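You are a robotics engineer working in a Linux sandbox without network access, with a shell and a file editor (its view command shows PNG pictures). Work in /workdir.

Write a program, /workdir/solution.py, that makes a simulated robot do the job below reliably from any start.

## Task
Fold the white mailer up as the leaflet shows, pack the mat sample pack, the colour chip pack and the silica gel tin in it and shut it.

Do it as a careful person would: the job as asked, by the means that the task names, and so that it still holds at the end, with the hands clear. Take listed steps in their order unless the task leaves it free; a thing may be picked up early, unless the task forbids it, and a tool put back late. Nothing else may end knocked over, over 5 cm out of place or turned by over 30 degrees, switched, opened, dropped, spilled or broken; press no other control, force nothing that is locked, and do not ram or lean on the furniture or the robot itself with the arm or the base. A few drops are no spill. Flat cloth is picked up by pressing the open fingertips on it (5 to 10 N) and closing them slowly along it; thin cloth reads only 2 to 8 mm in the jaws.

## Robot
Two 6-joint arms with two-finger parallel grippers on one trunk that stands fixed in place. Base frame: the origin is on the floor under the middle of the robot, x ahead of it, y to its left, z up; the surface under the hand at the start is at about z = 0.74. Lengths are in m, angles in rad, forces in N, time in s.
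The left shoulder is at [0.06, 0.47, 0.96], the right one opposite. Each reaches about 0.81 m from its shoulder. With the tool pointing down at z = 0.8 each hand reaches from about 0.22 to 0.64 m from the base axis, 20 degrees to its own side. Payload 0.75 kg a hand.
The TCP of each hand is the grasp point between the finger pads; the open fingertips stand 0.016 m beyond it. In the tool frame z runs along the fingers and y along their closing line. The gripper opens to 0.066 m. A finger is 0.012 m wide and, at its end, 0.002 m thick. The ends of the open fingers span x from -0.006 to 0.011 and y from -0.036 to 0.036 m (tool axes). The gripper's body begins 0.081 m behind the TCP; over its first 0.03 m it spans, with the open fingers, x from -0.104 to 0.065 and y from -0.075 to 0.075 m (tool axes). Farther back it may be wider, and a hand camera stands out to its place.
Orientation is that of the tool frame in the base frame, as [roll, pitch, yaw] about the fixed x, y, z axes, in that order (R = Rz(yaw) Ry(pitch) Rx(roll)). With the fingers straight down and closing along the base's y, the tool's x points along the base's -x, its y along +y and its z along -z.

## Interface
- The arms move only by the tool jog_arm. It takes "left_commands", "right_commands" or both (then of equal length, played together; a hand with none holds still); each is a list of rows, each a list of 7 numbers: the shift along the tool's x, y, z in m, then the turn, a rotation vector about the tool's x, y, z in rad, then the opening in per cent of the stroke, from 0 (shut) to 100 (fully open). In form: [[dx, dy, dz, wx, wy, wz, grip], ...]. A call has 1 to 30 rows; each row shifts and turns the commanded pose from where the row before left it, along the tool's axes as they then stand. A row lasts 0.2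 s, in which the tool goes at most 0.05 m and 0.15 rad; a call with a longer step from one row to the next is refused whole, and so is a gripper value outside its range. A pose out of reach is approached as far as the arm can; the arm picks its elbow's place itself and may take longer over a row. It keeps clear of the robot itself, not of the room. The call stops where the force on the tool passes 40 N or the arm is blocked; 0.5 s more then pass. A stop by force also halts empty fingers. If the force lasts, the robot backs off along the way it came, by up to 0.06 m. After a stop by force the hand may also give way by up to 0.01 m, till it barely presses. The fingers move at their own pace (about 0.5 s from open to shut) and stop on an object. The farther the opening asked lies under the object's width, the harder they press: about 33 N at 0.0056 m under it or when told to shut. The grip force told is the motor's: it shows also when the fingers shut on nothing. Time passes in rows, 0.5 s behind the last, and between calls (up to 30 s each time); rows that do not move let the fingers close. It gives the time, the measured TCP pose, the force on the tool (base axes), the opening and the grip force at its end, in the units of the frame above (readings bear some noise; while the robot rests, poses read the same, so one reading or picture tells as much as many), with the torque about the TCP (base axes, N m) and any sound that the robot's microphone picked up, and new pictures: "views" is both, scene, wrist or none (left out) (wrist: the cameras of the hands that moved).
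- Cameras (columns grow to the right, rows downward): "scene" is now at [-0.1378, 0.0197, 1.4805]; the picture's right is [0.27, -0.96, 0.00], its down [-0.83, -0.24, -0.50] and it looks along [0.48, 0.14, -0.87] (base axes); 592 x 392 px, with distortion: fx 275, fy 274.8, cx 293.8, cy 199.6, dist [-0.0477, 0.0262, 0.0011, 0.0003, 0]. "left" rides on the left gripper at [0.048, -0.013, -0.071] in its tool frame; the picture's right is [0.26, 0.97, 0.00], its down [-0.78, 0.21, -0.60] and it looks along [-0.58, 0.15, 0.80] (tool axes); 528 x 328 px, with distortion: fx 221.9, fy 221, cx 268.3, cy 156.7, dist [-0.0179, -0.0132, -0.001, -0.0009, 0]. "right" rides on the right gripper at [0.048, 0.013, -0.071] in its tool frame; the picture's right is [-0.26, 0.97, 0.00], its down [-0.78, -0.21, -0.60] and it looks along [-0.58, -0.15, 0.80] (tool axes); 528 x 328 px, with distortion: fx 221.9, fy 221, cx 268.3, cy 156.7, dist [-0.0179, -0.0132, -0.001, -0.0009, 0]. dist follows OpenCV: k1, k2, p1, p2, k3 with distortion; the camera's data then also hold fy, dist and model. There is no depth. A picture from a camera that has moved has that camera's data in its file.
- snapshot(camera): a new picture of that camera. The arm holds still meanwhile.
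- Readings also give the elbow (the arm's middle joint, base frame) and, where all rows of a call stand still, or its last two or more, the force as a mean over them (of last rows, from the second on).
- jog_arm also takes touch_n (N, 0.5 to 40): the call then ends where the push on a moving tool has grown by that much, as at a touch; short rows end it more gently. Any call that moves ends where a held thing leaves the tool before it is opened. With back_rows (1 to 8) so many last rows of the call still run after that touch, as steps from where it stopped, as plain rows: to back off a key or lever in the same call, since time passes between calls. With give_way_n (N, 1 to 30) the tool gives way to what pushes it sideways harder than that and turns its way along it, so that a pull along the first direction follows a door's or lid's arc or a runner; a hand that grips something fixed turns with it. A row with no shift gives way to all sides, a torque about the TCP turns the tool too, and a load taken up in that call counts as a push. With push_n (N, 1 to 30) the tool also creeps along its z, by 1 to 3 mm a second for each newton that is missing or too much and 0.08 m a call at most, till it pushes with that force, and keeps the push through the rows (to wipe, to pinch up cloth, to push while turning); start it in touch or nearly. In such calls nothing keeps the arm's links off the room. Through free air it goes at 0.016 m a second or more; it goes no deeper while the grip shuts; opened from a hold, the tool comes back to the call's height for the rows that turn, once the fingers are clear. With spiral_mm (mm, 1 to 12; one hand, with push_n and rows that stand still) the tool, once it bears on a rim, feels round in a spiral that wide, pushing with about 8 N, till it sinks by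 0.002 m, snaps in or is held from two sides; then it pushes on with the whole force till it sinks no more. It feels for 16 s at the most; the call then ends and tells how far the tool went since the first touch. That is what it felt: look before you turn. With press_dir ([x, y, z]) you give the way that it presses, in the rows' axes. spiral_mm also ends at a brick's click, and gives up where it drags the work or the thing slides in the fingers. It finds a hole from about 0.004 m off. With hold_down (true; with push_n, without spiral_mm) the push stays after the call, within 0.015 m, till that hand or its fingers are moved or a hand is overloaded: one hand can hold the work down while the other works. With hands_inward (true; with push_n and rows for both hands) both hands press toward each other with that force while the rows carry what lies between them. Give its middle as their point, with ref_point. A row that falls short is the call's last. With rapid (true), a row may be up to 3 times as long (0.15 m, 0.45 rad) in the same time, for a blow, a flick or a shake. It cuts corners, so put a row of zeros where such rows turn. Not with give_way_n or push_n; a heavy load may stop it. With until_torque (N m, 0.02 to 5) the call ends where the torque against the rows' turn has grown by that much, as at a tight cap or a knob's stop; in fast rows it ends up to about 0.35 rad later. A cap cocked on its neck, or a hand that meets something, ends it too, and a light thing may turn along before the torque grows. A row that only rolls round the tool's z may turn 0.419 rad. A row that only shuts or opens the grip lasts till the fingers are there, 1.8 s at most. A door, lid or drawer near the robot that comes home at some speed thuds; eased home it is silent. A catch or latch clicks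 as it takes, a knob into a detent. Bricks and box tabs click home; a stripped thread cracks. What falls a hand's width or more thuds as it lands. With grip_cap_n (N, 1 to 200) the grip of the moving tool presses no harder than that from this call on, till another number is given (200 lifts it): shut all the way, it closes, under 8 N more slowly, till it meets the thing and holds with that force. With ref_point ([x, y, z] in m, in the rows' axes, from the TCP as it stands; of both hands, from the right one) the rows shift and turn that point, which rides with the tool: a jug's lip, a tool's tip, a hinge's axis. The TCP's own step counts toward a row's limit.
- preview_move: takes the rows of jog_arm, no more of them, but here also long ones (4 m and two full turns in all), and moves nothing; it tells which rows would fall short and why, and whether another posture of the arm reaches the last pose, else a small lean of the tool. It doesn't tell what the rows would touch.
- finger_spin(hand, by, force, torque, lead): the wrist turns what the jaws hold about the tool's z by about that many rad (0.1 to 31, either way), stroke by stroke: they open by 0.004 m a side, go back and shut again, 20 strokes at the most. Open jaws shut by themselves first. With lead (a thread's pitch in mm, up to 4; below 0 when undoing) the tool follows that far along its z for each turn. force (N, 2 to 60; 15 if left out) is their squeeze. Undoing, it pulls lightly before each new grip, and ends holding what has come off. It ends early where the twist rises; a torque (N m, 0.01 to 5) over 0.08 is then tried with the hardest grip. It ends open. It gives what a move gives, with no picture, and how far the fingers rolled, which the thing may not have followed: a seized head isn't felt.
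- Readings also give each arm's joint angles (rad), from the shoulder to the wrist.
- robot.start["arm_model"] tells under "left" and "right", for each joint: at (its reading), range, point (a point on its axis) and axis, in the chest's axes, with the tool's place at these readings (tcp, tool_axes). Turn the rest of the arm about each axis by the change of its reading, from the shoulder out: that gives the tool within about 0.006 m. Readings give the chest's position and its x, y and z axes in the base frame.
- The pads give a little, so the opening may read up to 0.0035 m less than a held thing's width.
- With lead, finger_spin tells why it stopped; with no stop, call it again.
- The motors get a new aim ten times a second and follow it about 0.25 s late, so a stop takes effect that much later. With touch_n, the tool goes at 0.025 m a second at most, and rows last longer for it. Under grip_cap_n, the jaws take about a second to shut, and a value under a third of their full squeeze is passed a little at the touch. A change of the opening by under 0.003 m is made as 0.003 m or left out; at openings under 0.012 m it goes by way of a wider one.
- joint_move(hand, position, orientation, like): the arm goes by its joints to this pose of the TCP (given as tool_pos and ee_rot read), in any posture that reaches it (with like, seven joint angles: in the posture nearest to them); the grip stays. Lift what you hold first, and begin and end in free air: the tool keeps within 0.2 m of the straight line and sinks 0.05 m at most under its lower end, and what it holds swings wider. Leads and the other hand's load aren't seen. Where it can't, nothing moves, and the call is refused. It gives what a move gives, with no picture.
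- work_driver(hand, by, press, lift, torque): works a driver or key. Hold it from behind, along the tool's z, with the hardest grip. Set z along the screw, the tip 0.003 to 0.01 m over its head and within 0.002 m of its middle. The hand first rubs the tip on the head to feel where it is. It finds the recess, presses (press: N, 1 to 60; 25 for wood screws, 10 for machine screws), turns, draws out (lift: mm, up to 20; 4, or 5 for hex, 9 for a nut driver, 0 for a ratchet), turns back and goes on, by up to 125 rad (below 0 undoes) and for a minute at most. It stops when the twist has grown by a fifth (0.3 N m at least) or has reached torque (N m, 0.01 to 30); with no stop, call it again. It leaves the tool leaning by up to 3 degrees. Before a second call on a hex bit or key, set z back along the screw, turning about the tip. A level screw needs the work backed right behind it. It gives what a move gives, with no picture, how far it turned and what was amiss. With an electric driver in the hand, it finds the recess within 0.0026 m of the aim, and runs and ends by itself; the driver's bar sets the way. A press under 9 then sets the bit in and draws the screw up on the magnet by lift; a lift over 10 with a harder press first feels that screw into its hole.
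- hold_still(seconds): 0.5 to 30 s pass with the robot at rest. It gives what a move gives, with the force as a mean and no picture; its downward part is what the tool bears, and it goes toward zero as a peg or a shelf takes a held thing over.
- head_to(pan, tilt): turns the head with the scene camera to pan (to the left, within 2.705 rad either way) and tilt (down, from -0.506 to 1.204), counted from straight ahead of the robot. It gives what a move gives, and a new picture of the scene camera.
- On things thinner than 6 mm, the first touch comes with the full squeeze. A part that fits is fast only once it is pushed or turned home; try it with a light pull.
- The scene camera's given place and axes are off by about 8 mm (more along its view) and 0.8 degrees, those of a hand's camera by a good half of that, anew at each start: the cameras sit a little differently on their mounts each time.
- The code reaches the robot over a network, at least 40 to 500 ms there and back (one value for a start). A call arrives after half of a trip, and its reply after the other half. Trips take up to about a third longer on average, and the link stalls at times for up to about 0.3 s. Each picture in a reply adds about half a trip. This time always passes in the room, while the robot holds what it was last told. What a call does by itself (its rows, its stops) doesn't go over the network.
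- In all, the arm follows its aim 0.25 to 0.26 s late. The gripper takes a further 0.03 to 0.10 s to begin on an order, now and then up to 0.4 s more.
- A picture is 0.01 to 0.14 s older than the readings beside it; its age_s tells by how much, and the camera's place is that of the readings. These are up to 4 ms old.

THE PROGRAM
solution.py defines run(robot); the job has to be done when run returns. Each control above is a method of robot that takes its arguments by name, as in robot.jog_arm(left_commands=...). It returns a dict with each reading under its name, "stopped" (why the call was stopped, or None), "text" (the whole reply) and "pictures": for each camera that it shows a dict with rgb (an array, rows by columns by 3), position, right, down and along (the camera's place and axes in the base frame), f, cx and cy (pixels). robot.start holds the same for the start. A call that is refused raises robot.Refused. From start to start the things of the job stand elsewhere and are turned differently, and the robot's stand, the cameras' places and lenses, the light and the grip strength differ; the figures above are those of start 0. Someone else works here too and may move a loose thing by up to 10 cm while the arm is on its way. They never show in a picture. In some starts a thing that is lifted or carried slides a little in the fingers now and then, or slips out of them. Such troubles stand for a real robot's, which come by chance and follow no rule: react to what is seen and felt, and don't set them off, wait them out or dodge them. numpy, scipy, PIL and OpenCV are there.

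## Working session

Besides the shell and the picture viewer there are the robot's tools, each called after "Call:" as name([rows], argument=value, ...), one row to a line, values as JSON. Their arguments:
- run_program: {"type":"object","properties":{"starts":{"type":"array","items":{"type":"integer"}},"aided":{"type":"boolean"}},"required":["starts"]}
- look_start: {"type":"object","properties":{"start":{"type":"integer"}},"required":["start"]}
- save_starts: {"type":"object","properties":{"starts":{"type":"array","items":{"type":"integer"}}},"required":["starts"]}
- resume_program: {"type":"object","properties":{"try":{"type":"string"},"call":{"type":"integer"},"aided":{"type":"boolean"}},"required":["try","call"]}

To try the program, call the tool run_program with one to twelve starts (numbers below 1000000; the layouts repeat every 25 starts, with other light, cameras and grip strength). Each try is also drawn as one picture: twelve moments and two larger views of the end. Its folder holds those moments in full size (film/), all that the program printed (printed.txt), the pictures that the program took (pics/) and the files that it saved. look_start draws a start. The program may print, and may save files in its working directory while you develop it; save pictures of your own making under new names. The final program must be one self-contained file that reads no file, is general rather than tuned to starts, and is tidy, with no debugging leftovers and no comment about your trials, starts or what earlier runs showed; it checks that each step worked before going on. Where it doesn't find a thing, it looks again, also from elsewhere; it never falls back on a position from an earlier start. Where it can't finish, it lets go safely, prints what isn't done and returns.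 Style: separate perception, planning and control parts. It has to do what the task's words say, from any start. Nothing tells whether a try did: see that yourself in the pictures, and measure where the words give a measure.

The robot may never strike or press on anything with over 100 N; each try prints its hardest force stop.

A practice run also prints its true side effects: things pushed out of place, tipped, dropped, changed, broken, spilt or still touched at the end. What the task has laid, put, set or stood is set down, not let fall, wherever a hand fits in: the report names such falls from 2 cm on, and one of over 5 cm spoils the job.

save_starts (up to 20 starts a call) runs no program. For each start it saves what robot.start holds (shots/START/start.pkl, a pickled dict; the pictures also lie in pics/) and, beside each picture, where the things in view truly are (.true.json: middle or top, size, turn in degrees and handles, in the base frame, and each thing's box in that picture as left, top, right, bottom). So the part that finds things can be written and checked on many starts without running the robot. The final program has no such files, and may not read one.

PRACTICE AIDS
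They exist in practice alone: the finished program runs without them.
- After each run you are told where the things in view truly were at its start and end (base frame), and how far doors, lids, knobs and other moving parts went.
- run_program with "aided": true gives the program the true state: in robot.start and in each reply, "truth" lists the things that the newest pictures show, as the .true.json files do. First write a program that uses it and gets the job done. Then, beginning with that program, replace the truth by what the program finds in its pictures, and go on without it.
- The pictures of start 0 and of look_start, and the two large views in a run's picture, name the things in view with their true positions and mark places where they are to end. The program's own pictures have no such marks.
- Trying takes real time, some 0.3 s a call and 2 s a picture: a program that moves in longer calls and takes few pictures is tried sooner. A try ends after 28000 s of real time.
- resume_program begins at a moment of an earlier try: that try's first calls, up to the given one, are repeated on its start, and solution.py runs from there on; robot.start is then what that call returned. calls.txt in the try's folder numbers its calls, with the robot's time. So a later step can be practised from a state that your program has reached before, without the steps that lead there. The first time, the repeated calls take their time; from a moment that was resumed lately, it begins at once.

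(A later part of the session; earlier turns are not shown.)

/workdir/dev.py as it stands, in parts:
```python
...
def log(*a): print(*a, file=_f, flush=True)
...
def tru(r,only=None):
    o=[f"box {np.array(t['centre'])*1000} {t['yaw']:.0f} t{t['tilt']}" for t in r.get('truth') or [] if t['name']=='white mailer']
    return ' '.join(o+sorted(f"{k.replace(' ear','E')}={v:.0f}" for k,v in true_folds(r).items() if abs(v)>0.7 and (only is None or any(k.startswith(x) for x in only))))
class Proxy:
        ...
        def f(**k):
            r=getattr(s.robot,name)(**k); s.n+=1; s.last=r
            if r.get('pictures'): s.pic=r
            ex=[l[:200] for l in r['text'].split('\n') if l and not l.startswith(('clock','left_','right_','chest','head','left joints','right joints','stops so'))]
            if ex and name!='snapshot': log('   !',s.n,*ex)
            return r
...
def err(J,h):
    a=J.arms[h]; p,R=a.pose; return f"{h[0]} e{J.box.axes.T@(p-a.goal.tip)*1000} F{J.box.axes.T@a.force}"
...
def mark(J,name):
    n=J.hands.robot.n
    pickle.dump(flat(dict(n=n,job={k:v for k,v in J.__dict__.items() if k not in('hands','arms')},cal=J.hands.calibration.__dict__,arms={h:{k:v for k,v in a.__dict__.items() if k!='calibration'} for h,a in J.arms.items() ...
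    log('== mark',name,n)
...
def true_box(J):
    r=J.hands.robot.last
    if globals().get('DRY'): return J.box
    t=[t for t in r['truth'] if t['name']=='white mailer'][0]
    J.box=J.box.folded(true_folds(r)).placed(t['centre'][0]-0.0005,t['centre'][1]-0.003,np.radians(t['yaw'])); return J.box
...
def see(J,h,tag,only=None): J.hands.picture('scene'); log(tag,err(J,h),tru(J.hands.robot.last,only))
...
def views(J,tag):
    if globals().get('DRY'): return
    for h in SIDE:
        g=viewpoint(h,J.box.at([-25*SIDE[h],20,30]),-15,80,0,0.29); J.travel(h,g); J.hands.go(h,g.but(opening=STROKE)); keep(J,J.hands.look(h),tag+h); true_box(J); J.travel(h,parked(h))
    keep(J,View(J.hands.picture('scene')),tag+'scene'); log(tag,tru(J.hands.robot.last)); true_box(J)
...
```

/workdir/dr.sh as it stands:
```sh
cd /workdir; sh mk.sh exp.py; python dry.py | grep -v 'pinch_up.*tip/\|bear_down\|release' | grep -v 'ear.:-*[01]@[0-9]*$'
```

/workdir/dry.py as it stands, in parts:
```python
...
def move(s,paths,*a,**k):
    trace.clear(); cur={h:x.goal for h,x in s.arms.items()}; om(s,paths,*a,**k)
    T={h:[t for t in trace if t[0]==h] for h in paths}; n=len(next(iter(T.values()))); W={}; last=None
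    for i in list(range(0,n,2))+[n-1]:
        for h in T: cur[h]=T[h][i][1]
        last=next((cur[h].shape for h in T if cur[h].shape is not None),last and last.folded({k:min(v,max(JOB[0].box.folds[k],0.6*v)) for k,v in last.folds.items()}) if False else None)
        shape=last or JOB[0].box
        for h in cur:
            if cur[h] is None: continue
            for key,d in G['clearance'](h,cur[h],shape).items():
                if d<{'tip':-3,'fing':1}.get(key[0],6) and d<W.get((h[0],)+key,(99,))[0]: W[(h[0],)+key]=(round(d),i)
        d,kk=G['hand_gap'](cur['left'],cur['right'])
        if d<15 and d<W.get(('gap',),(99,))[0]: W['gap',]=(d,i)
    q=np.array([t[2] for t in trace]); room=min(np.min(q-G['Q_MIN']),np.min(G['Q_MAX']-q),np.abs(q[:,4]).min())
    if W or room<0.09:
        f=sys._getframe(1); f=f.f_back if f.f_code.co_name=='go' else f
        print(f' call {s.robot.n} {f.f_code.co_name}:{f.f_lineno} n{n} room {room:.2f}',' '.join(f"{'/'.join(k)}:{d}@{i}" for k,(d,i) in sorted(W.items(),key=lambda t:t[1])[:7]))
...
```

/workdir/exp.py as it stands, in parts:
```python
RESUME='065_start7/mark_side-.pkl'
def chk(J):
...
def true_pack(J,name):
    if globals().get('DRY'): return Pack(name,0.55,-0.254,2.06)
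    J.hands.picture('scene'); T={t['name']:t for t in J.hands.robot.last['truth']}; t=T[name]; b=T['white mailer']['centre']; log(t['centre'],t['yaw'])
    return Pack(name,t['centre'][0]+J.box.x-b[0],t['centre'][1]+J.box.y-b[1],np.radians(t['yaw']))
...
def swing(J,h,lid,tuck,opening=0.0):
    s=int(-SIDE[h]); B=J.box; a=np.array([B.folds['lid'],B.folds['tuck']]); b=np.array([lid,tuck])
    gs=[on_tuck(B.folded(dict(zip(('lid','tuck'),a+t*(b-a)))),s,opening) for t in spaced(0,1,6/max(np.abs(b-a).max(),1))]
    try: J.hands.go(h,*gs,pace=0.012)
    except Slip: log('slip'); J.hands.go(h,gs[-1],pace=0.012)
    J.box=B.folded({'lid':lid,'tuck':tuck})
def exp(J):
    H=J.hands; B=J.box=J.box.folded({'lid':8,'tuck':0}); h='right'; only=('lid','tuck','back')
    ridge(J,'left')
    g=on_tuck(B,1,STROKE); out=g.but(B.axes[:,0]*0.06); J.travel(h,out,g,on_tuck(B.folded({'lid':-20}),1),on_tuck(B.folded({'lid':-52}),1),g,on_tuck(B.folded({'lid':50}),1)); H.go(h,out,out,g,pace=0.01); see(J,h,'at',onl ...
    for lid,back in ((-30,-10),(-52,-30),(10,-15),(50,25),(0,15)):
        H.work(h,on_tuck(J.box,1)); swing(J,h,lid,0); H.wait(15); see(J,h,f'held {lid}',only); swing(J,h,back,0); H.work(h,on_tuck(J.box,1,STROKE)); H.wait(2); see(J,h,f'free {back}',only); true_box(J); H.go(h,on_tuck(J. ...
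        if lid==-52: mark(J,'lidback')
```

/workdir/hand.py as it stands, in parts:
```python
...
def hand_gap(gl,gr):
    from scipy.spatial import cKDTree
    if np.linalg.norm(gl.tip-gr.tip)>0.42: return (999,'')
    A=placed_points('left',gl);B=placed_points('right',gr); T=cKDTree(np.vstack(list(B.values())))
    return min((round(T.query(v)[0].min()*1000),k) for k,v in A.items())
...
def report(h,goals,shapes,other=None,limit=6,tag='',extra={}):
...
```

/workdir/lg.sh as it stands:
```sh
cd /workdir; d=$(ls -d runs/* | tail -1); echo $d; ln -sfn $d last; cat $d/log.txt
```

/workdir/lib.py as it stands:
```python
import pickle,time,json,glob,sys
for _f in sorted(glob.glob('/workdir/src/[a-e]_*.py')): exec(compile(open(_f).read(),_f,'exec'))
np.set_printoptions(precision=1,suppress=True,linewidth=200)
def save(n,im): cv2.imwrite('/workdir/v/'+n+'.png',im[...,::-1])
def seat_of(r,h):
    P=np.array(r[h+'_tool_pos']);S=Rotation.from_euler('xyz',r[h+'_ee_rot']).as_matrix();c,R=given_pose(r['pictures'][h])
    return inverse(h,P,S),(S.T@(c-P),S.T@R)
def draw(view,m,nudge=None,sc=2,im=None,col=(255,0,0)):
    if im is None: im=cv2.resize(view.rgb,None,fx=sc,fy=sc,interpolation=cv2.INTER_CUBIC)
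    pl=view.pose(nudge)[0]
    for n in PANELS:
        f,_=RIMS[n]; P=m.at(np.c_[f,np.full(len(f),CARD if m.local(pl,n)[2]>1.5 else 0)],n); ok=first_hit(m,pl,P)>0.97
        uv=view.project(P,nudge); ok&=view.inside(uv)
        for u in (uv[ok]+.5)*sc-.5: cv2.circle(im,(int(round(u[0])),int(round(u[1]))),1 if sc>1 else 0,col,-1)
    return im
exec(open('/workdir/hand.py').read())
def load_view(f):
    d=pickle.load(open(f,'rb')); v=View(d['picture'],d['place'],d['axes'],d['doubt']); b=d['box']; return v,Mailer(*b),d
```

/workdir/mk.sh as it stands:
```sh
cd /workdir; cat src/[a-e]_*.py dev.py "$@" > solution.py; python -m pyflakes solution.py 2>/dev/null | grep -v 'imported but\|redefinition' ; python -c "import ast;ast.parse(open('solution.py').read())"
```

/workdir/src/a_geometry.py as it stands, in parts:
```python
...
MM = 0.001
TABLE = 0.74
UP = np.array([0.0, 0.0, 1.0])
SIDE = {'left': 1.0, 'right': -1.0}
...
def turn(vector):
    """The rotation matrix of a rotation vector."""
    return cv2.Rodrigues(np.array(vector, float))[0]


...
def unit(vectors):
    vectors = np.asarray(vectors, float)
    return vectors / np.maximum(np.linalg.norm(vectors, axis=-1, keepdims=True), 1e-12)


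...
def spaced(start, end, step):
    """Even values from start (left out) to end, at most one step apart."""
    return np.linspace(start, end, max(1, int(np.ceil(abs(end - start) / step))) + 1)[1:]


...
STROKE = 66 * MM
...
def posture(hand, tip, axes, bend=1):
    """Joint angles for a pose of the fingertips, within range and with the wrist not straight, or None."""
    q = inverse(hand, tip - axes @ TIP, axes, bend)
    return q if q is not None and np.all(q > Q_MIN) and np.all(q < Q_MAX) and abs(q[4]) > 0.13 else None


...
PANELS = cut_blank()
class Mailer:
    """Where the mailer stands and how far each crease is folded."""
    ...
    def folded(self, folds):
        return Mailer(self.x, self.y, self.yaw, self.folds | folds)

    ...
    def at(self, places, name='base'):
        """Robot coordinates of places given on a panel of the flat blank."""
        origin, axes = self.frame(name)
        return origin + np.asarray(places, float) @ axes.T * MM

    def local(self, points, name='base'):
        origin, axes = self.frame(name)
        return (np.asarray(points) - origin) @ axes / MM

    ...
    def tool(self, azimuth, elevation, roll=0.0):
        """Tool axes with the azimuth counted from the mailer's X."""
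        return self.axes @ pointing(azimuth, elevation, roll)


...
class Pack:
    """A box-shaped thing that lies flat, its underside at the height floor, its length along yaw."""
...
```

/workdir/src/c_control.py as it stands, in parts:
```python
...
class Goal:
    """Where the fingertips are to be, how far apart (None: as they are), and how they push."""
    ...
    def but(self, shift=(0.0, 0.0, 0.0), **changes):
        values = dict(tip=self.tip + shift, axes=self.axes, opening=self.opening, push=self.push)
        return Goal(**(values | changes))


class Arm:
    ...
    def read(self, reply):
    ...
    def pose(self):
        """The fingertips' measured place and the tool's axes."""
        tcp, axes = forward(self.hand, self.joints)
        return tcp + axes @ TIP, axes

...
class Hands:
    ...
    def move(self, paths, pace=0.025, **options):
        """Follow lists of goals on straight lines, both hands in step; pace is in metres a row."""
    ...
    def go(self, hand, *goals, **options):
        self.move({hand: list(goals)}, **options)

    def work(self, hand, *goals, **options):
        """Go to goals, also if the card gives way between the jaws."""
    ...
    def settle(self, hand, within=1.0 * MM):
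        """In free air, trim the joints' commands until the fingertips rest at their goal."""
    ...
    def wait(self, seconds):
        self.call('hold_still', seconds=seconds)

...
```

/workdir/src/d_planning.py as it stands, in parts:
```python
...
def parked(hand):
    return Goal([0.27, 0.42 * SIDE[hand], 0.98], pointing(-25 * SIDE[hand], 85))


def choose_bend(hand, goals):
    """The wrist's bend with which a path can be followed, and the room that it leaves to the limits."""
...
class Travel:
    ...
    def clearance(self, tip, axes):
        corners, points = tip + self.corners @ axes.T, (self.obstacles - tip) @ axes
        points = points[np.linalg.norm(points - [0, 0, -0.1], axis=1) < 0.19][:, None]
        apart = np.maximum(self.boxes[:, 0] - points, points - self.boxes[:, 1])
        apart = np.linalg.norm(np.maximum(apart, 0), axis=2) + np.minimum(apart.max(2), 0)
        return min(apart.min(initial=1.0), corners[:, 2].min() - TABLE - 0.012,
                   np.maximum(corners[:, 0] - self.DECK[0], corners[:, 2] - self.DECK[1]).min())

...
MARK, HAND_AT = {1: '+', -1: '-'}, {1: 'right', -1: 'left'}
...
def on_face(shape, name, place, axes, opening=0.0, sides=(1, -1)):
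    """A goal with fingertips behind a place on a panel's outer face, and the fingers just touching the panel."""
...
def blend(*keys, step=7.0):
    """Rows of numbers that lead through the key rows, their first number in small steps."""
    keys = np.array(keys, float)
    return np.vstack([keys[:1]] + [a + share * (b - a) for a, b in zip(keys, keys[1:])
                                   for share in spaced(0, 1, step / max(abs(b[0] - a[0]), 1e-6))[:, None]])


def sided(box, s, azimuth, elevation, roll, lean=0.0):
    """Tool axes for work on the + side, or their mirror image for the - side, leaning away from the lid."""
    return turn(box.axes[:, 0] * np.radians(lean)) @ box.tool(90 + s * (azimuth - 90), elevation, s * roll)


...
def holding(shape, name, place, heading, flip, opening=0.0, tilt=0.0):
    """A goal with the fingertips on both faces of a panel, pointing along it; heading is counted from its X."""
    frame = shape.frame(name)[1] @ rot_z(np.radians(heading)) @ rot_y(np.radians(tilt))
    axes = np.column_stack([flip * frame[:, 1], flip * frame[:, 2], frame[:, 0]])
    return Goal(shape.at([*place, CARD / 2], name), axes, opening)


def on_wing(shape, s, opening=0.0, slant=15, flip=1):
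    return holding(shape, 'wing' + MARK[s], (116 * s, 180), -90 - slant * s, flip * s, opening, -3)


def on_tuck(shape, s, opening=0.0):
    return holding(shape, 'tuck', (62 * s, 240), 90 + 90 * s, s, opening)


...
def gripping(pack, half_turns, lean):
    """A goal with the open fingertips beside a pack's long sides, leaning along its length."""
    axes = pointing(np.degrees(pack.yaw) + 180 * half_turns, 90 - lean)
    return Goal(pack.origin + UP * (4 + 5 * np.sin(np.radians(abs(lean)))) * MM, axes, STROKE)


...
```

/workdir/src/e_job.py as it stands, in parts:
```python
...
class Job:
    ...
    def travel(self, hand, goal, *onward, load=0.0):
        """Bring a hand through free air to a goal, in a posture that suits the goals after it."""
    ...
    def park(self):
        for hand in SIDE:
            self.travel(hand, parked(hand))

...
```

```bash
cd /workdir; cp exp.py old/exp_ctx7.py; python - <<'E'
import re
s=open('exp.py').read()
s=s[:s.index('def exp(J):')]
s+='''def grip_wall(J,s,y=3,lean=13):
    H=J.hands; B=J.box; h=HAND_AT[s]
    g=Goal(B.at([94*s,y,24]),sided(B,s,180,93,-90,lean),0.03); up=g.but(-0.075*g.axes[:,2])
    J.travel(h,up,g); H.go(h,up,up,g.but(-0.05*g.axes[:,2]),pace=0.012); H.settle(h); H.go(h,g,pace=0.01)
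    H.work(h,g.but(opening=0.0),grip_cap_n=200); log('wall',J.arms[h].opening,err(J,h))
    g=J.arms[h].goal.but(tip=J.arms[h].pose[0],push=-UP*14-2*s*B.axes[:,0]); H.work(h,g)
def leave_wall(J,s):
    H=J.hands; h=HAND_AT[s]; g=J.arms[h].goal.but(tip=J.arms[h].pose[0],push=np.zeros(3))
    H.work(h,g,g.but(opening=0.03)); H.go(h,g.but(-0.08*g.axes[:,2],opening=0.03),pace=0.012)
def set_lid(J,held,free,seconds):
    H=J.hands; B=J.box; h='right'; only=('lid','tuck','back')
    grip_wall(J,-1); see(J,'left','wall',only)
    g=on_tuck(B,1,STROKE); out=g.but(B.axes[:,0]*0.06); J.travel(h,out,g,on_tuck(B.folded({'lid':(held+B.folds['lid'])/2}),1),on_tuck(B.folded({'lid':held}),1)); H.go(h,out,out,g,pace=0.01)
    H.work(h,on_tuck(J.box,1)); swing(J,h,held,0); H.wait(seconds); see(J,h,f'held {held}',only); swing(J,h,free,0); g=on_tuck(J.box,1,STROKE); H.work(h,g); H.go(h,g.but(B.axes[:,0]*0.09),pace=0.015)
    leave_wall(J,-1); see(J,h,'free',only); true_box(J)
def put(J,name,h,level):
    H=J.hands; B=J.box; p=true_pack(J,name); s=-SIDE[h]
    floor=3+16*level+(11 if level==0 else 1)
    t=Pack(name,*B.at([0,3,0])[:2],B.yaw,TABLE+floor*MM); best=None
    for lean in (0,10,-10,20,-20,30,-30):
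        for a in (0,1):
            for b in (0,1):
                g,l=gripping(p,a,lean),gripping(t,b,lean); l=l.but(axes=turn(B.axes[:,0]*np.radians(5))@l.axes)
                room=min(choose_bend(h,[g.but(UP*0.09),g])[1],choose_bend(h,[l.but(UP*0.09),l])[1],0.35)*(1-abs(lean)/100)
                if best is None or room>best[0]: best=(room,lean,a,b,g,l)
    log('plan',best[:4]); g,l=[x.but(UP*2*MM) for x in best[4:]]
    J.travel(h,g.but(UP*0.09),g); H.go(h,g.but(UP*0.03),pace=0.015); H.settle(h); H.go(h,g,pace=0.008); H.wait(0.5); f0=J.arms[h].force.copy()
    H.go(h,g.but(opening=0),grip_cap_n=25); w=J.arms[h].opening; log('  grip',w,err(J,h)); H.go(h,g.but(UP*0.08,opening=0),pace=0.015)
    l=l.but(opening=0); J.travel(h,l.but(UP*0.085),l); H.go(h,l.but(UP*0.06),pace=0.012); H.settle(h); see(J,h,'over'); H.go(h,l,pace=0.008); H.settle(h); see(J,h,'down',('lid','back','front')); true_pack(J,name)
    o=p.size[1]+(0.004 if level==0 else 0.008); H.go(h,l.but(opening=o),l.but(opening=o),grip_cap_n=200); log(J.arms[h].opening); H.go(h,l.but(UP*0.09,opening=o),pace=0.012); J.travel(h,parked(h)); true_pack(J,name); log(tru(J.hands.robot.last))
def exp(J):
    H=J.hands; B=J.box=J.box.folded({'lid':8,'tuck':0})
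    set_lid(J,-56,-34,20); J.park(); views(J,'lidback'); mark(J,'lidback')
    put(J,'mat sample pack','right',0); put(J,'colour chip pack','left',1); put(J,'silica gel tin','left',2); true_box(J); views(J,'packed'); mark(J,'packed')
    set_lid(J,14,0,10); J.park(); views(J,'upright'); mark(J,'upright')
'''
s=s.replace("if globals().get('DRY'): return Pack(name,0.55,-0.254,2.06)","if globals().get('DRY'): return {'m':Pack(name,0.424,-0.427,0),'c':Pack(name,0.417,0.331,-1.69),'s':Pack(name,0.554,0.305,-0.98)}[name[0]]")
open('exp.py','w').write(s)
E
sh dr.sh
```

```text
 JUMP 478 left grip_wall:1536 cam/tuck:8@13 fing/tuck:19@11
 call 480 grip_wall:1536 n5 room 0.44 l/cam/lid:1@4 l/cam/wing-:1@4 l/cam/tuck:6@2
 call 481 work:767 n3 room 0.44 l/fing/front ear-:-6@2 l/tip/front ear-:-5@2 l/tip/outer-:-5@2 l/fing/outer-:-5@2 l/fing/top-:-5@2 l/tip/inner-:-3@2 l/fing/back ear-:-2@0
 call 482 work:767 n6 room 0.44 l/fing/front ear-:-6@5 l/tip/front ear-:-5@5 l/tip/outer-:-5@5 l/fing/outer-:-5@5 l/fing/top-:-5@5 l/tip/inner-:-3@5 l/fing/back ear-:-2@0
 call 484 set_lid:1545 n8 room 0.36 l/fing/front ear-:-6@7 l/tip/front ear-:-5@7 l/tip/outer-:-5@7 l/fing/outer-:-5@7 l/fing/top-:-5@7 l/tip/inner-:-3@7 l/fing/back ear-:-2@0
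 call 485 work:767 n3 room 0.39 l/fing/front ear-:-6@2 l/tip/front ear-:-5@2 l/tip/outer-:-5@2 l/fing/outer-:-5@2 l/fing/top-:-5@2 l/tip/inner-:-3@2 l/fing/back ear-:-2@0
s[:,0]*0.09),pace=0.015)
                                ~~~~~^^^^^^^^^^^^
  File "solution.py", line 1530, in swing
    try: J.hands.go(h,*gs,pace=0.012)
         ~~~~~~~~~~^^^^^^^^^^^^^^^^^^
  File "solution.py", line 760, in go
    self.move({hand: list(goals)}, **options)
    ~~~~~~~~~^^^^^^^^^^^^^^^^^^^^^^^^^^^^^^^^
  File "/workdir/dry.py", line 30, in move
    trace.clear(); cur={h:x.goal for h,x in s.arms.items()}; om(s,paths,*a,**k)
                                                             ~~^^^^^^^^^^^^^^^^
  File "solution.py", line 750, in move
    postures = [self.arms[hand].aim] + [self.arms[hand].solve(goal) for goal in goals]
                                        ~~~~~~~~~~~~~~~~~~~~~^^^^^^
  File "solution.py", line 656, in solve
    raise Trouble(f'the {self.hand} hand does not reach {np.round(goal.tip, 3)}')
Trouble: the right hand does not reach [ 0.6 -0.1  0.9]
```

```bash
cd /workdir; python - <<'E'
s=open('exp.py').read()
a=s.index('def set_lid'); b=s.index('def put')
s=s[:a]+'''def on_lid(shape,s,opening=0.0): return holding(shape,'lid',(74*s,186),90+90*s,s,opening)
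def set_lid(J,held,free,seconds):
    H=J.hands; B=J.box; h='right'; only=('lid','tuck','back','wing'); at=lambda f,o=0.0: on_lid(B.folded({'lid':f}),1,o); f0=B.folds['lid']
    grip_wall(J,-1,-3,18); see(J,'left','wall',only)
    g=at(f0,STROKE); out=g.but(B.axes[:,0]*0.09); path=[at(f) for f in spaced(f0,held,6)]; J.travel(h,out,g,*path); H.go(h,out,out,g,pace=0.012)
    H.work(h,at(f0)); H.go(h,*path,pace=0.01); H.wait(seconds); see(J,h,f'held {held}',only); H.go(h,*[at(f) for f in spaced(held,free,6)],pace=0.01); J.box=B.folded({'lid':free}); g=at(free,STROKE); H.work(h,g); H.go(h,g.but(B.axes[:,0]*0.09),pace=0.015)
    leave_wall(J,-1); see(J,h,'free',only); true_box(J)
'''+s[b:]
s=s.replace('set_lid(J,-56,-34,20)','set_lid(J,-66,-38,20)')
open('exp.py','w').write(s)
d=open('dry.py').read()
d=d.replace("if d<{'tip':-3,'fing':1}.get(key[0],6) and","if not (key[0] in('tip','fing') and cur[h].opening==0 and abs(abs(shape.local(cur[h].tip)[0])-94)<3) and d<{'tip':-3,'fing':1}.get(key[0],6) and")
open('dry.py','w').write(d)
E
sh dr.sh
```

```text
 call 485 work:767 n3 room 0.30 r/fing/wing+:-1@0
 call 486 set_lid:1547 n26 room 0.04 r/fing/wing+:-12@2 r/tip/lid:-4@0 r/tip/wing+:-4@0
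 call 488 set_lid:1547 n10 room 0.05 
 call 506 put:1563 n2 room 0.32 r/fing/front:-5@1 r/fing/back:-1@0 r/fing/lid:-1@0
 call 507 put:1563 n8 room 0.34 r/fing/front:1@0
 call 518 put:1563 n2 room 0.35 l/fing/front:-2@0
 call 541 work:767 n3 room 0.17 r/fing/wing+:-1@0
 call 542 set_lid:1547 n18 room 0.17 r/fing/wing+:-12@4 r/tip/lid:-4@0 r/tip/wing+:-4@0
```

```bash
cd /workdir; cat > t.py <<'E'
from lib import *
F={n:90. for n in PANELS if n not in('base','lid','tuck','wing+','wing-')}; F.update(front=89,back=89,lid=-36)
for bx in (0.415,0.405):
  B=Mailer(bx,0,-np.pi/2,F)
  for lean in (0,5,-5,10,-10,15,-15,20,-20):
    for b in (0,1):
        t=Pack('mat sample pack',*B.at([8,2,0])[:2],B.yaw,TABLE+14*MM); l=gripping(t,b,lean).but(UP*2*MM,opening=0.058); l=l.but(axes=turn(B.axes[:,0]*np.radians(3))@l.axes)
        bend,room=choose_bend('right',[l.but(UP*0.085),l]); 
        if room<0: continue
        c=clearance('right',l,B); q=posture('right',l.tip,l.axes,bend)
        print(bx,lean,b,bend,round(room,2),np.round(q,2).tolist(),{f'{k[0]}/{k[1]}':round(d,1) for k,d in c.items() if d<8 and k[0]!='tip'})
E
python t.py
```

```text
0.415 0 0 1 0.15 [0.92, 1.03, 0.84, -0.04, 1.24, 2.51] {'fing/front': np.float64(1.0), 'fing/back': np.float64(3.3), 'fing/lid': np.float64(3.3)}
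0.415 0 1 1 0.12 [0.93, 1.06, 0.78, -0.04, 1.27, -0.63] {'fing/front': np.float64(1.0), 'fing/back': np.float64(3.3), 'fing/lid': np.float64(3.3)}
0.415 5 0 1 0.06 [0.94, 1.12, 0.66, -0.09, 1.4, 2.53] {'fing/front': np.float64(0.6), 'fing/back': np.float64(2.9), 'fing/lid': np.float64(2.9)}
0.415 5 1 1 0.2 [0.91, 0.98, 0.93, 0.01, 1.12, -0.67] {'fing/front': np.float64(0.6), 'fing/back': np.float64(2.9), 'fing/lid': np.float64(2.9)}
0.415 -5 0 1 0.22 [0.9, 0.96, 0.98, 0.01, 1.1, 2.47] {'fing/front': np.float64(0.3), 'fing/back': np.float64(2.6), 'fing/lid': np.float64(2.6)}
0.415 -5 1 1 0.01 [0.95, 1.17, 0.57, -0.09, 1.45, -0.6] {'fing/front': np.float64(0.3), 'fing/back': np.float64(2.6), 'fing/lid': np.float64(2.6)}
0.415 10 1 1 0.26 [0.89, 0.92, 1.06, 0.08, 0.99, -0.72] {'fing/front': np.float64(-0.1), 'fing/back': np.float64(2.3), 'fing/lid': np.float64(2.3)}
0.415 -10 0 1 0.27 [0.88, 0.91, 1.1, 0.09, 0.97, 2.41] {'fing/front': np.float64(-0.6), 'fing/back': np.float64(1.7), 'fing/lid': np.float64(1.8)}
0.415 15 1 1 0.3 [0.87, 0.88, 1.16, 0.17, 0.87, -0.8] {'fing/front': np.float64(-0.8), 'fing/back': np.float64(1.5), 'fing/lid': np.float64(1.5)}
0.415 -15 0 1 0.32 [0.86, 0.86, 1.2, 0.17, 0.85, 2.32] {'fing/front': np.float64(-1.8), 'fing/back': np.float64(0.6), 'fing/lid': np.float64(0.6)}
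0.415 20 1 1 0.34 [0.85, 0.84, 1.25, 0.28, 0.77, -0.91] {'fing/front': np.float64(-1.7), 'fing/back': np.float64(0.5), 'rail/lid': np.float64(7.8), 'fing/lid': np.float64(0.5)}
0.415 -20 0 1 0.35 [0.84, 0.83, 1.29, 0.29, 0.75, 2.22] {'fing/front': np.float64(-3.1), 'fing/back': np.float64(-0.8), 'rail/lid': np.float64(5.4), 'fing/lid': np.float64(-0.9)}
0.405 0 0 1 0.18 [0.94, 1.0, 0.9, -0.05, 1.21, 2.52] {'fing/front': np.float64(1.0), 'fing/back': np.float64(3.3), 'fing/lid': np.float64(3.3)}
0.405 0 1 1 0.15 [0.95, 1.03, 0.84, -0.04, 1.24, -0.61] {'fing/front': np.float64(1.0), 'fing/back': np.float64(3.3), 'fing/lid': np.float64(3.3)}
0.405 5 0 1 0.1 [0.96, 1.08, 0.74, -0.09, 1.36, 2.55] {'fing/front': np.float64(0.6), 'fing/back': np.float64(2.9), 'fing/lid': np.float64(2.9)}
0.405 5 1 1 0.22 [0.93, 0.96, 0.99, 0.01, 1.1, -0.65] {'fing/front': np.float64(0.6), 'fing/back': np.float64(2.9), 'fing/lid': np.float64(2.9)}
0.405 -5 0 1 0.25 [0.92, 0.93, 1.03, 0.01, 1.07, 2.48] {'fing/front': np.float64(0.3), 'fing/back': np.float64(2.6), 'fing/lid': np.float64(2.6)}
0.405 -5 1 1 0.06 [0.96, 1.12, 0.66, -0.09, 1.4, -0.59] {'fing/front': np.float64(0.3), 'fing/back': np.float64(2.6), 'fing/lid': np.float64(2.6)}
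0.405 10 1 1 0.28 [0.91, 0.9, 1.1, 0.08, 0.97, -0.71] {'fing/front': np.float64(-0.1), 'fing/back': np.float64(2.3), 'fing/lid': np.float64(2.3)}
0.405 -10 0 1 0.3 [0.9, 0.88, 1.15, 0.08, 0.95, 2.42] {'fing/front': np.float64(-0.6), 'fing/back': np.float64(1.7), 'fing/lid': np.float64(1.8)}
0.405 15 1 1 0.32 [0.88, 0.86, 1.21, 0.17, 0.85, -0.79] {'fing/front': np.float64(-0.8), 'fing/back': np.float64(1.5), 'fing/lid': np.float64(1.5)}
0.405 -15 0 1 0.34 [0.88, 0.84, 1.24, 0.17, 0.83, 2.34] {'fing/front': np.float64(-1.8), 'fing/back': np.float64(0.6), 'fing/lid': np.float64(0.6)}
0.405 20 1 1 0.36 [0.86, 0.82, 1.3, 0.28, 0.74, -0.9] {'fing/front': np.float64(-1.7), 'fing/back': np.float64(0.5), 'rail/lid': np.float64(7.8), 'fing/lid': np.float64(0.5)}
0.405 -20 0 1 0.37 [0.85, 0.81, 1.33, 0.29, 0.72, 2.22] {'fing/front': np.float64(-3.1), 'fing/back': np.float64(-0.8), 'rail/lid': np.float64(5.4), 'fing/lid': np.float64(-0.9)}
```

```bash
cd /workdir; sed -i 's/for lean in (0,10,-10,20,-20,30,-30):/for lean in (0,10,-10,20,-20)[:3 if level==0 else 5]:/; s/np.radians(5))@l.axes/np.radians(2))@l.axes/; s/B.at(\[0,3,0\])\[:2\],B.yaw,TABLE/B.at([0,2,0])[:2],B.yaw,TABLE/; s/(0.004 if level==0 else 0.008)/(0.003 if level==0 else 0.007)/' exp.py; sh dr.sh
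```

```text
 call 485 work:767 n3 room 0.30 r/fing/wing+:-1@0
 call 486 set_lid:1547 n26 room 0.04 r/fing/wing+:-12@2 r/tip/lid:-4@0 r/tip/wing+:-4@0
 call 488 set_lid:1547 n10 room 0.05 
 call 506 put:1563 n2 room 0.22 r/fing/front:0@0 r/fing/back:0@0 r/fing/lid:0@0
 call 518 put:1563 n2 room 0.33 l/fing/front:1@1 l/fing/back:1@1 l/fing/lid:1@1
 call 541 work:767 n3 room 0.17 r/fing/wing+:-1@0
 call 542 set_lid:1547 n18 room 0.17 r/fing/wing+:-12@4 r/tip/lid:-4@0 r/tip/wing+:-4@0
```

Call:
resume_program(try="065_start7", call=477, aided=true)

```text
start 7: the program ran to its end; ended at 1217 s after 147 calls; force stops 0; side effects: none; picture: runs/067_start7/film.png
truly, at the start (base frame, m): white mailer middle [0.354, 0.041, 0.741], turned -92.0 degrees; mat sample pack middle [0.621, -0.254, 0.748], turned 118.0 degrees; white mailer inside top [0.358, 0.041, 0.743], turned -92.0 degrees; colour chip pack middle [0.417, 0.331, 0.748], turned -97.0 degrees; silica gel tin middle [0.554, 0.305, 0.748], turned -56.0 degrees; white mailer left inner wall middle [0.36, 0.237, 0.741], turned to 0.0 degrees (shut 90.0, open 0.0); white mailer right front ear middle [0.269, -0.075, 0.741], turned to -0.0 degrees (shut 90.0, open 0.0); white mailer right outer wall middle [0.351, -0.088, 0.741], turned to -0.0 degrees (shut 90.0, open 0.0); white mailer left wall top middle [0.359, 0.204, 0.741], turned to 0.0 degrees (shut 90.0, open 0.0); white mailer right wall top middle [0.35, -0.122, 0.741], turned to 0.0 degrees (shut 90.0, open 0.0); white mailer right inner wall middle [0.349, -0.155, 0.741], turned to 0.0 degrees (shut 90.0, open 0.0); white mailer front wall middle [0.272, 0.043, 0.741], turned to -0.0 degrees (shut 90.0, open 0.0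); white mailer left back ear middle [0.439, 0.156, 0.741], turned to 0.0 degrees (shut 90.0, open 0.0); white mailer left outer wall middle [0.358, 0.17, 0.741], turned to -0.0 degrees (shut 90.0, open 0.0); white mailer left lid wing middle [0.522, 0.145, 0.741], turned to 0.0 degrees (shut 90.0, open 0.0); white mailer right back ear middle [0.433, -0.079, 0.741], turned to 0.0 degrees (shut 90.0, open 0.0)
truly, at the end (base frame, m): white mailer middle [0.41, -0.007, 0.741], turned -89.0 degrees; mat sample pack middle [0.414, -0.004, 0.751], turned -89.0 degrees; white mailer inside top [0.414, -0.007, 0.743], turned -89.0 degrees; colour chip pack middle [0.41, -0.005, 0.767], turned 92.0 degrees; silica gel tin middle [0.412, -0.006, 0.783], turned -89.0 degrees; white mailer right lid wing middle [0.465, -0.115, 0.854], turned to 4.8 degrees (shut 90.0, open 0.0); white mailer right wall top middle [0.413, -0.102, 0.803], turned to 85.8 degrees (shut 90.0, open 0.0); white mailer left lid wing middle [0.462, 0.103, 0.854], turned to -0.4 degrees (shut 90.0, open 0.0); white mailer left wall top middle [0.408, 0.088, 0.803], turned to 85.2 degrees (shut 90.0, open 0.0); white mailer right inner wall middle [0.413, -0.099, 0.773], turned to 93.5 degrees (shut 90.0, open 0.0); white mailer left outer wall middle [0.408, 0.091, 0.772], turned to 89.6 degrees (shut 90.0, open 0.0); white mailer left inner wall middle [0.408, 0.084, 0.773], turned to 94.7 degrees (shut 90.0, open 0.0)
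truly, parts that move: white mailer left inner wall turns from 90 (shut) to 0 (open) degrees: 0 at the start, 0 to 95.3 on the way, 94.7 at the end; white mailer right front ear turns from 90 (shut) to 0 (open) degrees: -0 at the start, -0 to -0 on the way, -0 at the end; white mailer right outer wall turns from 90 (shut) to 0 (open) degrees: -0 at the start, -0 to 89.6 on the way, 89.6 at the end; white mailer left wall top turns from 90 (shut) to 0 (open) degrees: 0 at the start, 0 to 86.2 on the way, 85.2 at the end; white mailer right wall top turns from 90 (shut) to 0 (open) degrees: 0 at the start, 0 to 86.3 on the way, 85.8 at the end; white mailer right inner wall turns from 90 (shut) to 0 (open) degrees: 0 at the start, 0 to 93.5 on the way, 93.5 at the end; white mailer front wall turns from 90 (shut) to 0 (open) degrees: -0 at the start, -0 to 89.5 on the way, 89.4 at the end; white mailer left back ear turns from 90 (shut) to 0 (open) degrees: 0 at the start, 0 to 0 on the way, 0 at the end
```

```bash
cd /workdir; sh lg.sh
```

```text
runs/067_start7
wall 0.0085 l e[0.9 0.3 0.7] F[-2.6 -1.7  2.2]
wall l e[ 0.2  0.3 -0.2] F[-3.   1.4  9.6] box [422.   4. 741.] -88 t0 back=89 lid=8 wing+=6
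held -66 r e[4.1 6.6 2.9] F[-0.4 -0.1  2.2] box [418.   2. 741.] -89 t0 back=89 lid=-66 wing+=5
free r e[0.1 1.7 0.9] F[-0.8  2.6 -3.5] box [419.   0. 741.] -89 t0 back=89 lid=-39 wing+=5
lidback box [419.   0. 741.] -89 t0 inner+=93 inner-=94 outer+=90 outer-=90 top+=86 top-=86 wing+=5
== mark lidback 507
[0.424, -0.427, 0.748] 0.0
plan (np.float64(0.2131049521794751), -10, 0, 0)
  grip 0.0542 r e[ 0.2 -1.1 -1.8] F[0.1 0.7 5.8]
over r e[ 1.5 -1.1 -5. ] F[-3.8  2.6 -1.1] box [419.   0. 741.] -89 t0 back=89 front=90 inner+=93 inner-=94 lid=-39 outer+=90 outer-=90 top+=86 top-=86 wing+=5
down r e[-0.4  0.8 -1.5] F[-1.   1.3 -0.3] box [418.   0. 741.] -89 t0 back=89 front=90 lid=-38
[0.421, 0.004, 0.762] -89.0
0.0583
[0.421, 0.003, 0.751] -90.0
box [418.   0. 741.] -89 t0 inner+=93 inner-=94 outer+=90 outer-=90 top+=86 top-=85 wing+=5
[0.417, 0.331, 0.748] -97.0
plan (np.float64(0.254632721195446), -20, 0, 1)
  grip 0.049 l e[-0.2 -0.1  1. ] F[-1.9 -3.   3.1]
over l e[ 0.7 -0.3  0.1] F[1.2 0.7 0.6] box [418.   0. 741.] -89 t0 back=89 front=89 inner+=93 inner-=94 lid=-38 outer+=90 outer-=90 top+=86 top-=85 wing+=5
down l e[-0.1 -1.3  0.3] F[-0.2 -1.5  4.2] box [418.   0. 741.] -89 t0 back=89 front=89 lid=-38
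[0.418, 0.001, 0.767] 92.0
0.057
[0.418, 0.002, 0.767] 92.0
box [417.   0. 741.] -89 t0 inner+=94 inner-=94 outer+=90 outer-=90 top+=86 top-=85 wing+=5
[0.554, 0.305, 0.748] -56.0
plan (np.float64(0.27757731315197826), -20, 1, 1)
  grip 0.039 l e[1.  4.4 3.7] F[ 0.6 -2.   3.3]
over l e[ 0.3 -0.8  0.1] F[0.3 0.4 0.9] box [417.   0. 741.] -89 t0 back=89 front=89 inner+=94 inner-=94 lid=-37 outer+=90 outer-=90 top+=86 top-=85
down l e[2.5 0.2 3.5] F[-0.  -0.7  9.8] box [417.   0. 741.] -89 t0 back=89 front=89 lid=-37
[0.42, 0.0, 0.783] -89.0
0.047
[0.419, 0.001, 0.783] -89.0
box [417.   0. 741.] -89 t0 inner+=94 inner-=94 outer+=90 outer-=90 top+=86 top-=85 wing+=5
packed box [417.   0. 741.] -89 t0 inner+=94 inner-=94 outer+=90 outer-=90 top+=86 top-=85 wing+=5
== mark packed 591
wall 0.0085 l e[ 1.4 -0.4  2.5] F[-3.9 -3.2  1.6]
wall l e[ 0.  -0.2  0.1] F[-0.3  1.4  6. ] box [418.  -2. 741.] -88 t0 back=89 lid=-37
held 14 r e[ 4.9  2.5 -5.3] F[-0.6  2.5 -7.3] box [409.  -8. 743.] -90 t1 lid=9 wing+=4
free r e[2.6 1.5 0.1] F[-0.   3.9 -2.9] box [410.  -7. 741.] -89 t0 lid=-4 wing+=5
upright box [410.  -7. 741.] -89 t0 inner+=94 inner-=95 outer+=90 outer-=90 top+=86 top-=85 wing+=5
== mark upright 624
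calls 624 time 140
```

```bash
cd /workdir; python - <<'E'
s=open('exp.py').read()
s=s[:s.index('def exp(J):')].replace("065_start7/mark_side-.pkl","067_start7/mark_upright.pkl")
s+='''def wings(J):
    H=J.hands; B=J.box; only=('lid','tuck','wing'); f0=B.folds['lid']
    shape=lambda l,w: B.folded({'lid':l,'wing+':w,'wing-':w})
    def at(l,w,s,o=0.0,down=0): g=on_wing(shape(l,w),s,o).but(push=-UP*down); g.shape=shape(l,w); return g
    twist=[(f0+(2-f0)*w/98,w) for w in spaced(0,98,7)]; close=[(l,98) for l in spaced(2,52,5)]
    for s in (1,-1):
        g=at(f0,0,s,0.04); up=g.but(-0.05*g.axes[:,2]); J.travel(HAND_AT[s],up,g,*[at(l,w,s) for l,w in twist+close]); H.go(HAND_AT[s],up,up); H.settle(HAND_AT[s])
    both=lambda f,**k: H.move({HAND_AT[s]:f(s) for s in (1,-1)},**k)
    both(lambda s:[at(f0,0,s,0.04)],pace=0.01); see(J,'left','at',only)
    for s in (1,-1): H.work(HAND_AT[s],at(f0,0,s),grip_cap_n=200); log(J.arms[HAND_AT[s]].opening,err(J,HAND_AT[s]))
    both(lambda s:[at(l,w,s,0,3) for l,w in twist],pace=0.01); see(J,'left','twisted',only); log(err(J,'right'))
    both(lambda s:[at(l,w,s,0,3) for l,w in close[:5]],pace=0.008); see(J,'left','half',only); log(err(J,'right'))
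    both(lambda s:[at(l,w,s,0,3) for l,w in close[5:]],pace=0.008); H.wait(10); see(J,'left','closed',only); log(err(J,'right')); J.box=shape(52,92)
    both(lambda s:[at(52,93,s,0.012)]*3)
    both(lambda s:[g.but(-0.05*g.axes[:,2]) for g in [at(52,93,s,0.012)]],pace=0.01); see(J,'left','off',only); true_box(J)
def exp(J):
    H=J.hands; B=J.box=J.box.folded({'lid':-4,'tuck':0})
    wings(J); J.park(); views(J,'wings'); mark(J,'wings')
'''
open('exp.py','w').write(s)
E
sh dr.sh
```

```text
 call 632 <lambda>:1571 n28 room 0.52 gap:13@27
 call 633 <lambda>:1571 n10 room 0.61 gap:13@0
 call 634 <lambda>:1571 n10 room 0.27 gap:13@0
 call 637 <lambda>:1571 n5 room 0.32 l/cam/deck:-4@4 r/cam/deck:-2@4
 JUMP 638 left park:1194 cam/deck:-4@0 fing/tuck:19@1 gap:29@0
 JUMP 639 right park:1194 cam/deck:-2@0
```

```bash
cd /workdir; python - <<'E'
s=open('exp.py').read()
s=s.replace("both(lambda s:[g.but(-0.05*g.axes[:,2]) for g in [at(52,93,s,0.012)]],pace=0.01)","both(lambda s:[g.but(-0.026*g.axes[:,2]+B.axes@v*MM) for g in [at(52,93,s,0.012)] for v in ((0,0,0),(45*s,0,5),(60*s,0,60))],pace=0.01)")
s=s.replace("g=on_wing(shape(l,w),s,o)","g=on_wing(shape(l,w),s,o,12)")
open('exp.py','w').write(s)
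E
sh dr.sh
```

```text
(no output)
```

Call:
resume_program(try="067_start7", call=624, aided=true)

```text
start 7: the program ran to its end; ended at 1279 s after 35 calls; force stops 0; side effects: none; picture: runs/068_start7/film.png
truly, at the start (base frame, m): white mailer middle [0.354, 0.041, 0.741], turned -92.0 degrees; mat sample pack middle [0.621, -0.254, 0.748], turned 118.0 degrees; white mailer inside top [0.358, 0.041, 0.743], turned -92.0 degrees; colour chip pack middle [0.417, 0.331, 0.748], turned -97.0 degrees; silica gel tin middle [0.554, 0.305, 0.748], turned -56.0 degrees; white mailer left inner wall middle [0.36, 0.237, 0.741], turned to 0.0 degrees (shut 90.0, open 0.0); white mailer right front ear middle [0.269, -0.075, 0.741], turned to -0.0 degrees (shut 90.0, open 0.0); white mailer right outer wall middle [0.351, -0.088, 0.741], turned to -0.0 degrees (shut 90.0, open 0.0); white mailer left wall top middle [0.359, 0.204, 0.741], turned to 0.0 degrees (shut 90.0, open 0.0); white mailer right wall top middle [0.35, -0.122, 0.741], turned to 0.0 degrees (shut 90.0, open 0.0); white mailer right inner wall middle [0.349, -0.155, 0.741], turned to 0.0 degrees (shut 90.0, open 0.0); white mailer front wall middle [0.272, 0.043, 0.741], turned to -0.0 degrees (shut 90.0, open 0.0); white mailer left back ear middle [0.439, 0.156, 0.741], turned to 0.0 degrees (shut 90.0, open 0.0); white mailer left outer wall middle [0.358, 0.17, 0.741], turned to -0.0 degrees (shut 90.0, open 0.0); white mailer left lid wing middle [0.522, 0.145, 0.741], turned to 0.0 degrees (shut 90.0, open 0.0); white mailer right back ear middle [0.433, -0.079, 0.741], turned to 0.0 degrees (shut 90.0, open 0.0)
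truly, at the end (base frame, m): white mailer middle [0.412, -0.002, 0.741], turned -88.0 degrees; mat sample pack middle [0.415, 0.0, 0.751], turned -88.0 degrees; white mailer inside top [0.416, -0.002, 0.743], turned -88.0 degrees; colour chip pack middle [0.412, -0.001, 0.767], turned 94.0 degrees; silica gel tin middle [0.414, -0.002, 0.783], turned -88.0 degrees; white mailer right lid wing middle [0.425, -0.092, 0.84], turned to 81.9 degrees (shut 90.0, open 0.0); white mailer left lid wing middle [0.418, 0.088, 0.84], turned to 82.2 degrees (shut 90.0, open 0.0); white mailer right wall top middle [0.416, -0.097, 0.803], turned to 85.7 degrees (shut 90.0, open 0.0); white mailer left wall top middle [0.408, 0.093, 0.803], turned to 85.0 degrees (shut 90.0, open 0.0); white mailer left outer wall middle [0.408, 0.096, 0.772], turned to 89.5 degrees (shut 90.0, open 0.0); white mailer right inner wall middle [0.416, -0.093, 0.773], turned to 93.6 degrees (shut 90.0, open 0.0); white mailer left inner wall middle [0.409, 0.089, 0.773], turned to 94.3 degrees (shut 90.0, open 0.0); white mailer tuck flap middle [0.409, -0.002, 0.919], turned to -0.0 degrees (shut 90.0, open 0.0)
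truly, parts that move: white mailer left inner wall turns from 90 (shut) to 0 (open) degrees: 0 at the start, 0 to 95.3 on the way, 94.3 at the end; white mailer right front ear turns from 90 (shut) to 0 (open) degrees: -0 at the start, -0 to -0 on the way, -0 at the end; white mailer right outer wall turns from 90 (shut) to 0 (open) degrees: -0 at the start, -0 to 89.5 on the way, 89.5 at the end; white mailer left wall top turns from 90 (shut) to 0 (open) degrees: 0 at the start, 0 to 86.2 on the way, 85 at the end; white mailer right wall top turns from 90 (shut) to 0 (open) degrees: 0 at the start, 0 to 86.3 on the way, 85.7 at the end; white mailer right inner wall turns from 90 (shut) to 0 (open) degrees: 0 at the start, 0 to 93.6 on the way, 93.6 at the end; white mailer front wall turns from 90 (shut) to 0 (open) degrees: -0 at the start, -0 to 89.5 on the way, 89.5 at the end; white mailer left back ear turns from 90 (shut) to 0 (open) degrees: 0 at the start, 0 to 0 on the way, 0 at the end
```

```bash
cd /workdir; sh lg.sh
```

```text
runs/068_start7
at l e[-2.5  0.9 -0.4] F[-0.3  1.6  1.6] box [410.  -7. 741.] -89 t0 lid=-4 wing+=5
0.002 r e[1.9 1.7 0.8] F[0.1 1.7 5.1]
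0.002 l e[-3.1 -0.3 -3.1] F[-3.5 -3.1  1.3]
twisted l e[-0.2 -1.4 -2.9] F[-3.4 -3.4  0.3] box [411.  -8. 741.] -88 t0 lid=3 wing+=98
r e[ 0.9 -0.4 -1.8] F[ 2.9 -3.9  0.7]
half l e[-1.6  1.5 -2. ] F[ 0.7 -0.7  2.7] box [415.  -6. 743.] -87 t1 lid=26 wing+=99
r e[ 2.9  3.1 -2.6] F[-2.2  0.7  0.9]
closed l e[-3.6  2.6 -2.5] F[-1.5  0.   4.5] box [415.  -4. 744.] -87 t2 lid=51 wing+=100
r e[ 5.9  4.7 -3. ] F[-0.1  1.  -0.8]
off l e[-0.3  0.9 -1.5] F[ 2.8  1.4 -3.1] box [412.  -2. 741.] -88 t0 lid=24 wing+=82 wing-=82
wings box [412.  -2. 741.] -88 t0 inner+=94 inner-=94 outer+=90 outer-=90 top+=86 top-=85 wing+=82 wing-=82
== mark wings 659
calls 659 time 40
```

```bash
cd /workdir; cat > t.py <<'E'
from lib import *
F={n:90. for n in PANELS if n not in('base','lid','tuck')}; F.update({'front':89,'back':89,'lid':36,'wing+':88,'wing-':88})
B=Mailer(0.415,0,-np.pi/2,F)
sh=lambda l,t: B.folded({'lid':l,'tuck':t})
print('twist')
for s in (1,-1):
  for flip in (1,-1):
    for slant in (0,15,-15):
        S=[sh(36+t*0.12,t) for t in np.arange(0,91,10)]; G=[holding(x,'tuck',(68*s,245),90+s*(90+slant),flip,0.002) for x in S]
        if s==1: report(HAND_AT[s],G,S,tag=f'{s} {flip} {slant}')
def corner(shape,s,t,hover=0,x=0,slant=0,flip=1,out=0):
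    a=shape.at([x,214.8+s,-out],'tuck'); b=shape.at([x,214.8-t,-hover],'lid'); y=unit(b-a); z=np.cross(y,shape.axes[:,0]); z*=-np.sign(z[2])
    z=turn(y*np.radians(slant))@z
    return Goal((a+b)/2,np.column_stack([np.cross(flip*y,z),flip*y,z]),np.linalg.norm(b-a))
keys=blend((0,36,50,5,0),(30,42,80,4,0),(55,52,105,1,0),(66,58,116,0,0),(76,67,113,0,0),(84,72,103,0,12),(100,90,92,0,20))
S=[sh(k[1],k[2]) for k in keys]
for flip in (1,-1):
  for slant in (0,20,-20):
    G=[corner(x,32,24,k[3],10,slant,flip,k[4]) for x,k in zip(S,keys)]
    report('right',G,S,tag=f'V {flip} {slant}')
print([round(np.degrees(np.arcsin(-g.axes[2,2]))) for g in G],[round(g.opening*1000) for g in G])
G=[corner(x,32,24,k[3],10,20,1,k[4]) for x,k in zip(S,keys)]
G0=[corner(x,32,24,k[3],10,0,1,k[4]) for x,k in zip(S,keys)]
print(B.axes.T@G[5].axes[:,2])
for az in (0,-15,-30):
  for el in (30,45,60):
    for roll in (90,-90,0,180):
        g=on_face(B,'back',(0,102),B.tool(az,el,roll)); bend,room=choose_bend('left',[g.but(UP*0.05),g])
        if room<0.1: continue
        c=min((round(d),k) for k,d in clearance('left',g,sh(30,50)).items() if k[0] not in('tip',) and k[1] not in('back',) and k!=('fing','lid'))
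        print(az,el,roll,bend,round(room,2),c,min(hand_gap(g,x) for x in G0),min(hand_gap(g,x) for x in G),B.local(g.tip))
E
python t.py
```

```text
twist
1 1 0 bend -1 room 0.05 n 10 fing/wing+:1.0@9
1 1 15 bend -1 room 0.02 n 10 d405/table:-13.3@9 fing/wing+:4.7@9
1 1 -15 bend -1 room 0.02 n 10 fing/wing+:-2.2@9
1 -1 0 bend 1 room 0.40 n 10 fing/wing+:1.0@9
1 -1 15 bend 1 room 0.30 n 10 fing/wing+:4.7@9
1 -1 -15 bend 1 room 0.35 n 10 fing/wing+:-3.3@9 fing/tuck:5.1@0 fing/lid:5.7@9
V 1 0 bend 1 room -1.00 n 19 
V 1 20 bend 1 room -1.00 n 19 
V 1 -20 bend 1 room -1.00 n 19 
V -1 0 bend 1 room -1.00 n 19 
V -1 20 bend 1 room 0.27 n 19 
V -1 -20 bend 1 room -1.00 n 19 
[61, 64, 66, 68, 70, 70, 69, 67, 63, 59, 54, 49, 46, 43, 49, 54, 52, 51, 49] [55, 54, 53, 51, 50, 48, 46, 43, 41, 38, 35, 33, 34, 34, 40, 47, 50, 53, 56]
[-0.3  0.  -0.9]
0 30 90 1 0.11 (-12, ('d405', 'lid')) (36, 'rail') (53, 'rail') [ 0.  89.9 50.4]
0 30 -90 1 0.2 (-11, ('cam', 'lid')) (36, 'rail') (54, 'rail') [-0.  78.6 50.6]
0 30 0 1 0.22 (-15, ('rail', 'lid')) (8, 'd405') (27, 'd405') [-0.  78.7 50.6]
0 30 180 1 0.18 (-14, ('rail', 'lid')) (55, 'cam') (71, 'cam') [-0.  90.1 50.4]
0 45 -90 1 0.27 (-13, ('cam', 'lid')) (5, 'rail') (23, 'rail') [-0.  67.1 50.8]
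0 45 0 1 0.28 (-15, ('rail', 'lid')) (1, 'd405') (3, 'd405') [-0.  68.1 50.7]
0 45 180 1 0.27 (-15, ('rail', 'lid')) (24, 'cam') (37, 'cam') [ 0.  70.4 50.7]
0 60 90 1 0.25 (-24, ('d405', 'tuck')) (0, 'rail') (0, 'rail') [-0.  66.7 50.8]
0 60 -90 1 0.24 (-9, ('cam', 'lid')) (1, 'rail') (1, 'rail') [ 0.  64.4 50.8]
0 60 0 1 0.24 (-15, ('rail', 'lid')) (0, 'd405') (1, 'd405') [ 0.  65.1 50.8]
0 60 180 1 0.25 (-15, ('rail', 'lid')) (3, 'cam') (14, 'cam') [-0.  65.9 50.8]
-15 30 90 1 0.11 (-1, ('d405', 'lid')) (37, 'rail') (57, 'rail') [-0.  64.5 50.8]
-15 30 -90 1 0.11 (-8, ('cam', 'lid')) (37, 'rail') (56, 'rail') [ 0.  61.  50.9]
-15 30 0 1 0.11 (-9, ('rail', 'lid')) (7, 'd405') (29, 'd405') [ 0.  64.3 50.8]
-15 45 -90 1 0.15 (-5, ('cam', 'lid')) (7, 'rail') (25, 'rail') [-0.  61.4 50.9]
-15 45 0 1 0.17 (-14, ('rail', 'lid')) (1, 'd405') (2, 'd405') [-0.  61.4 50.9]
-15 45 180 1 0.17 (-14, ('rail', 'lid')) (21, 'cam') (35, 'cam') [ 0.  61.5 50.8]
-15 60 -90 1 0.13 (-4, ('cam', 'lid')) (1, 'rail') (1, 'rail') [-0.  62.1 50.8]
-15 60 0 1 0.14 (-11, ('rail', 'lid')) (1, 'd405') (1, 'd405') [ 0.  61.7 50.8]
-15 60 180 1 0.15 (-12, ('rail', 'lid')) (1, 'cam') (11, 'cam') [ 0.  61.7 50.8]
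```

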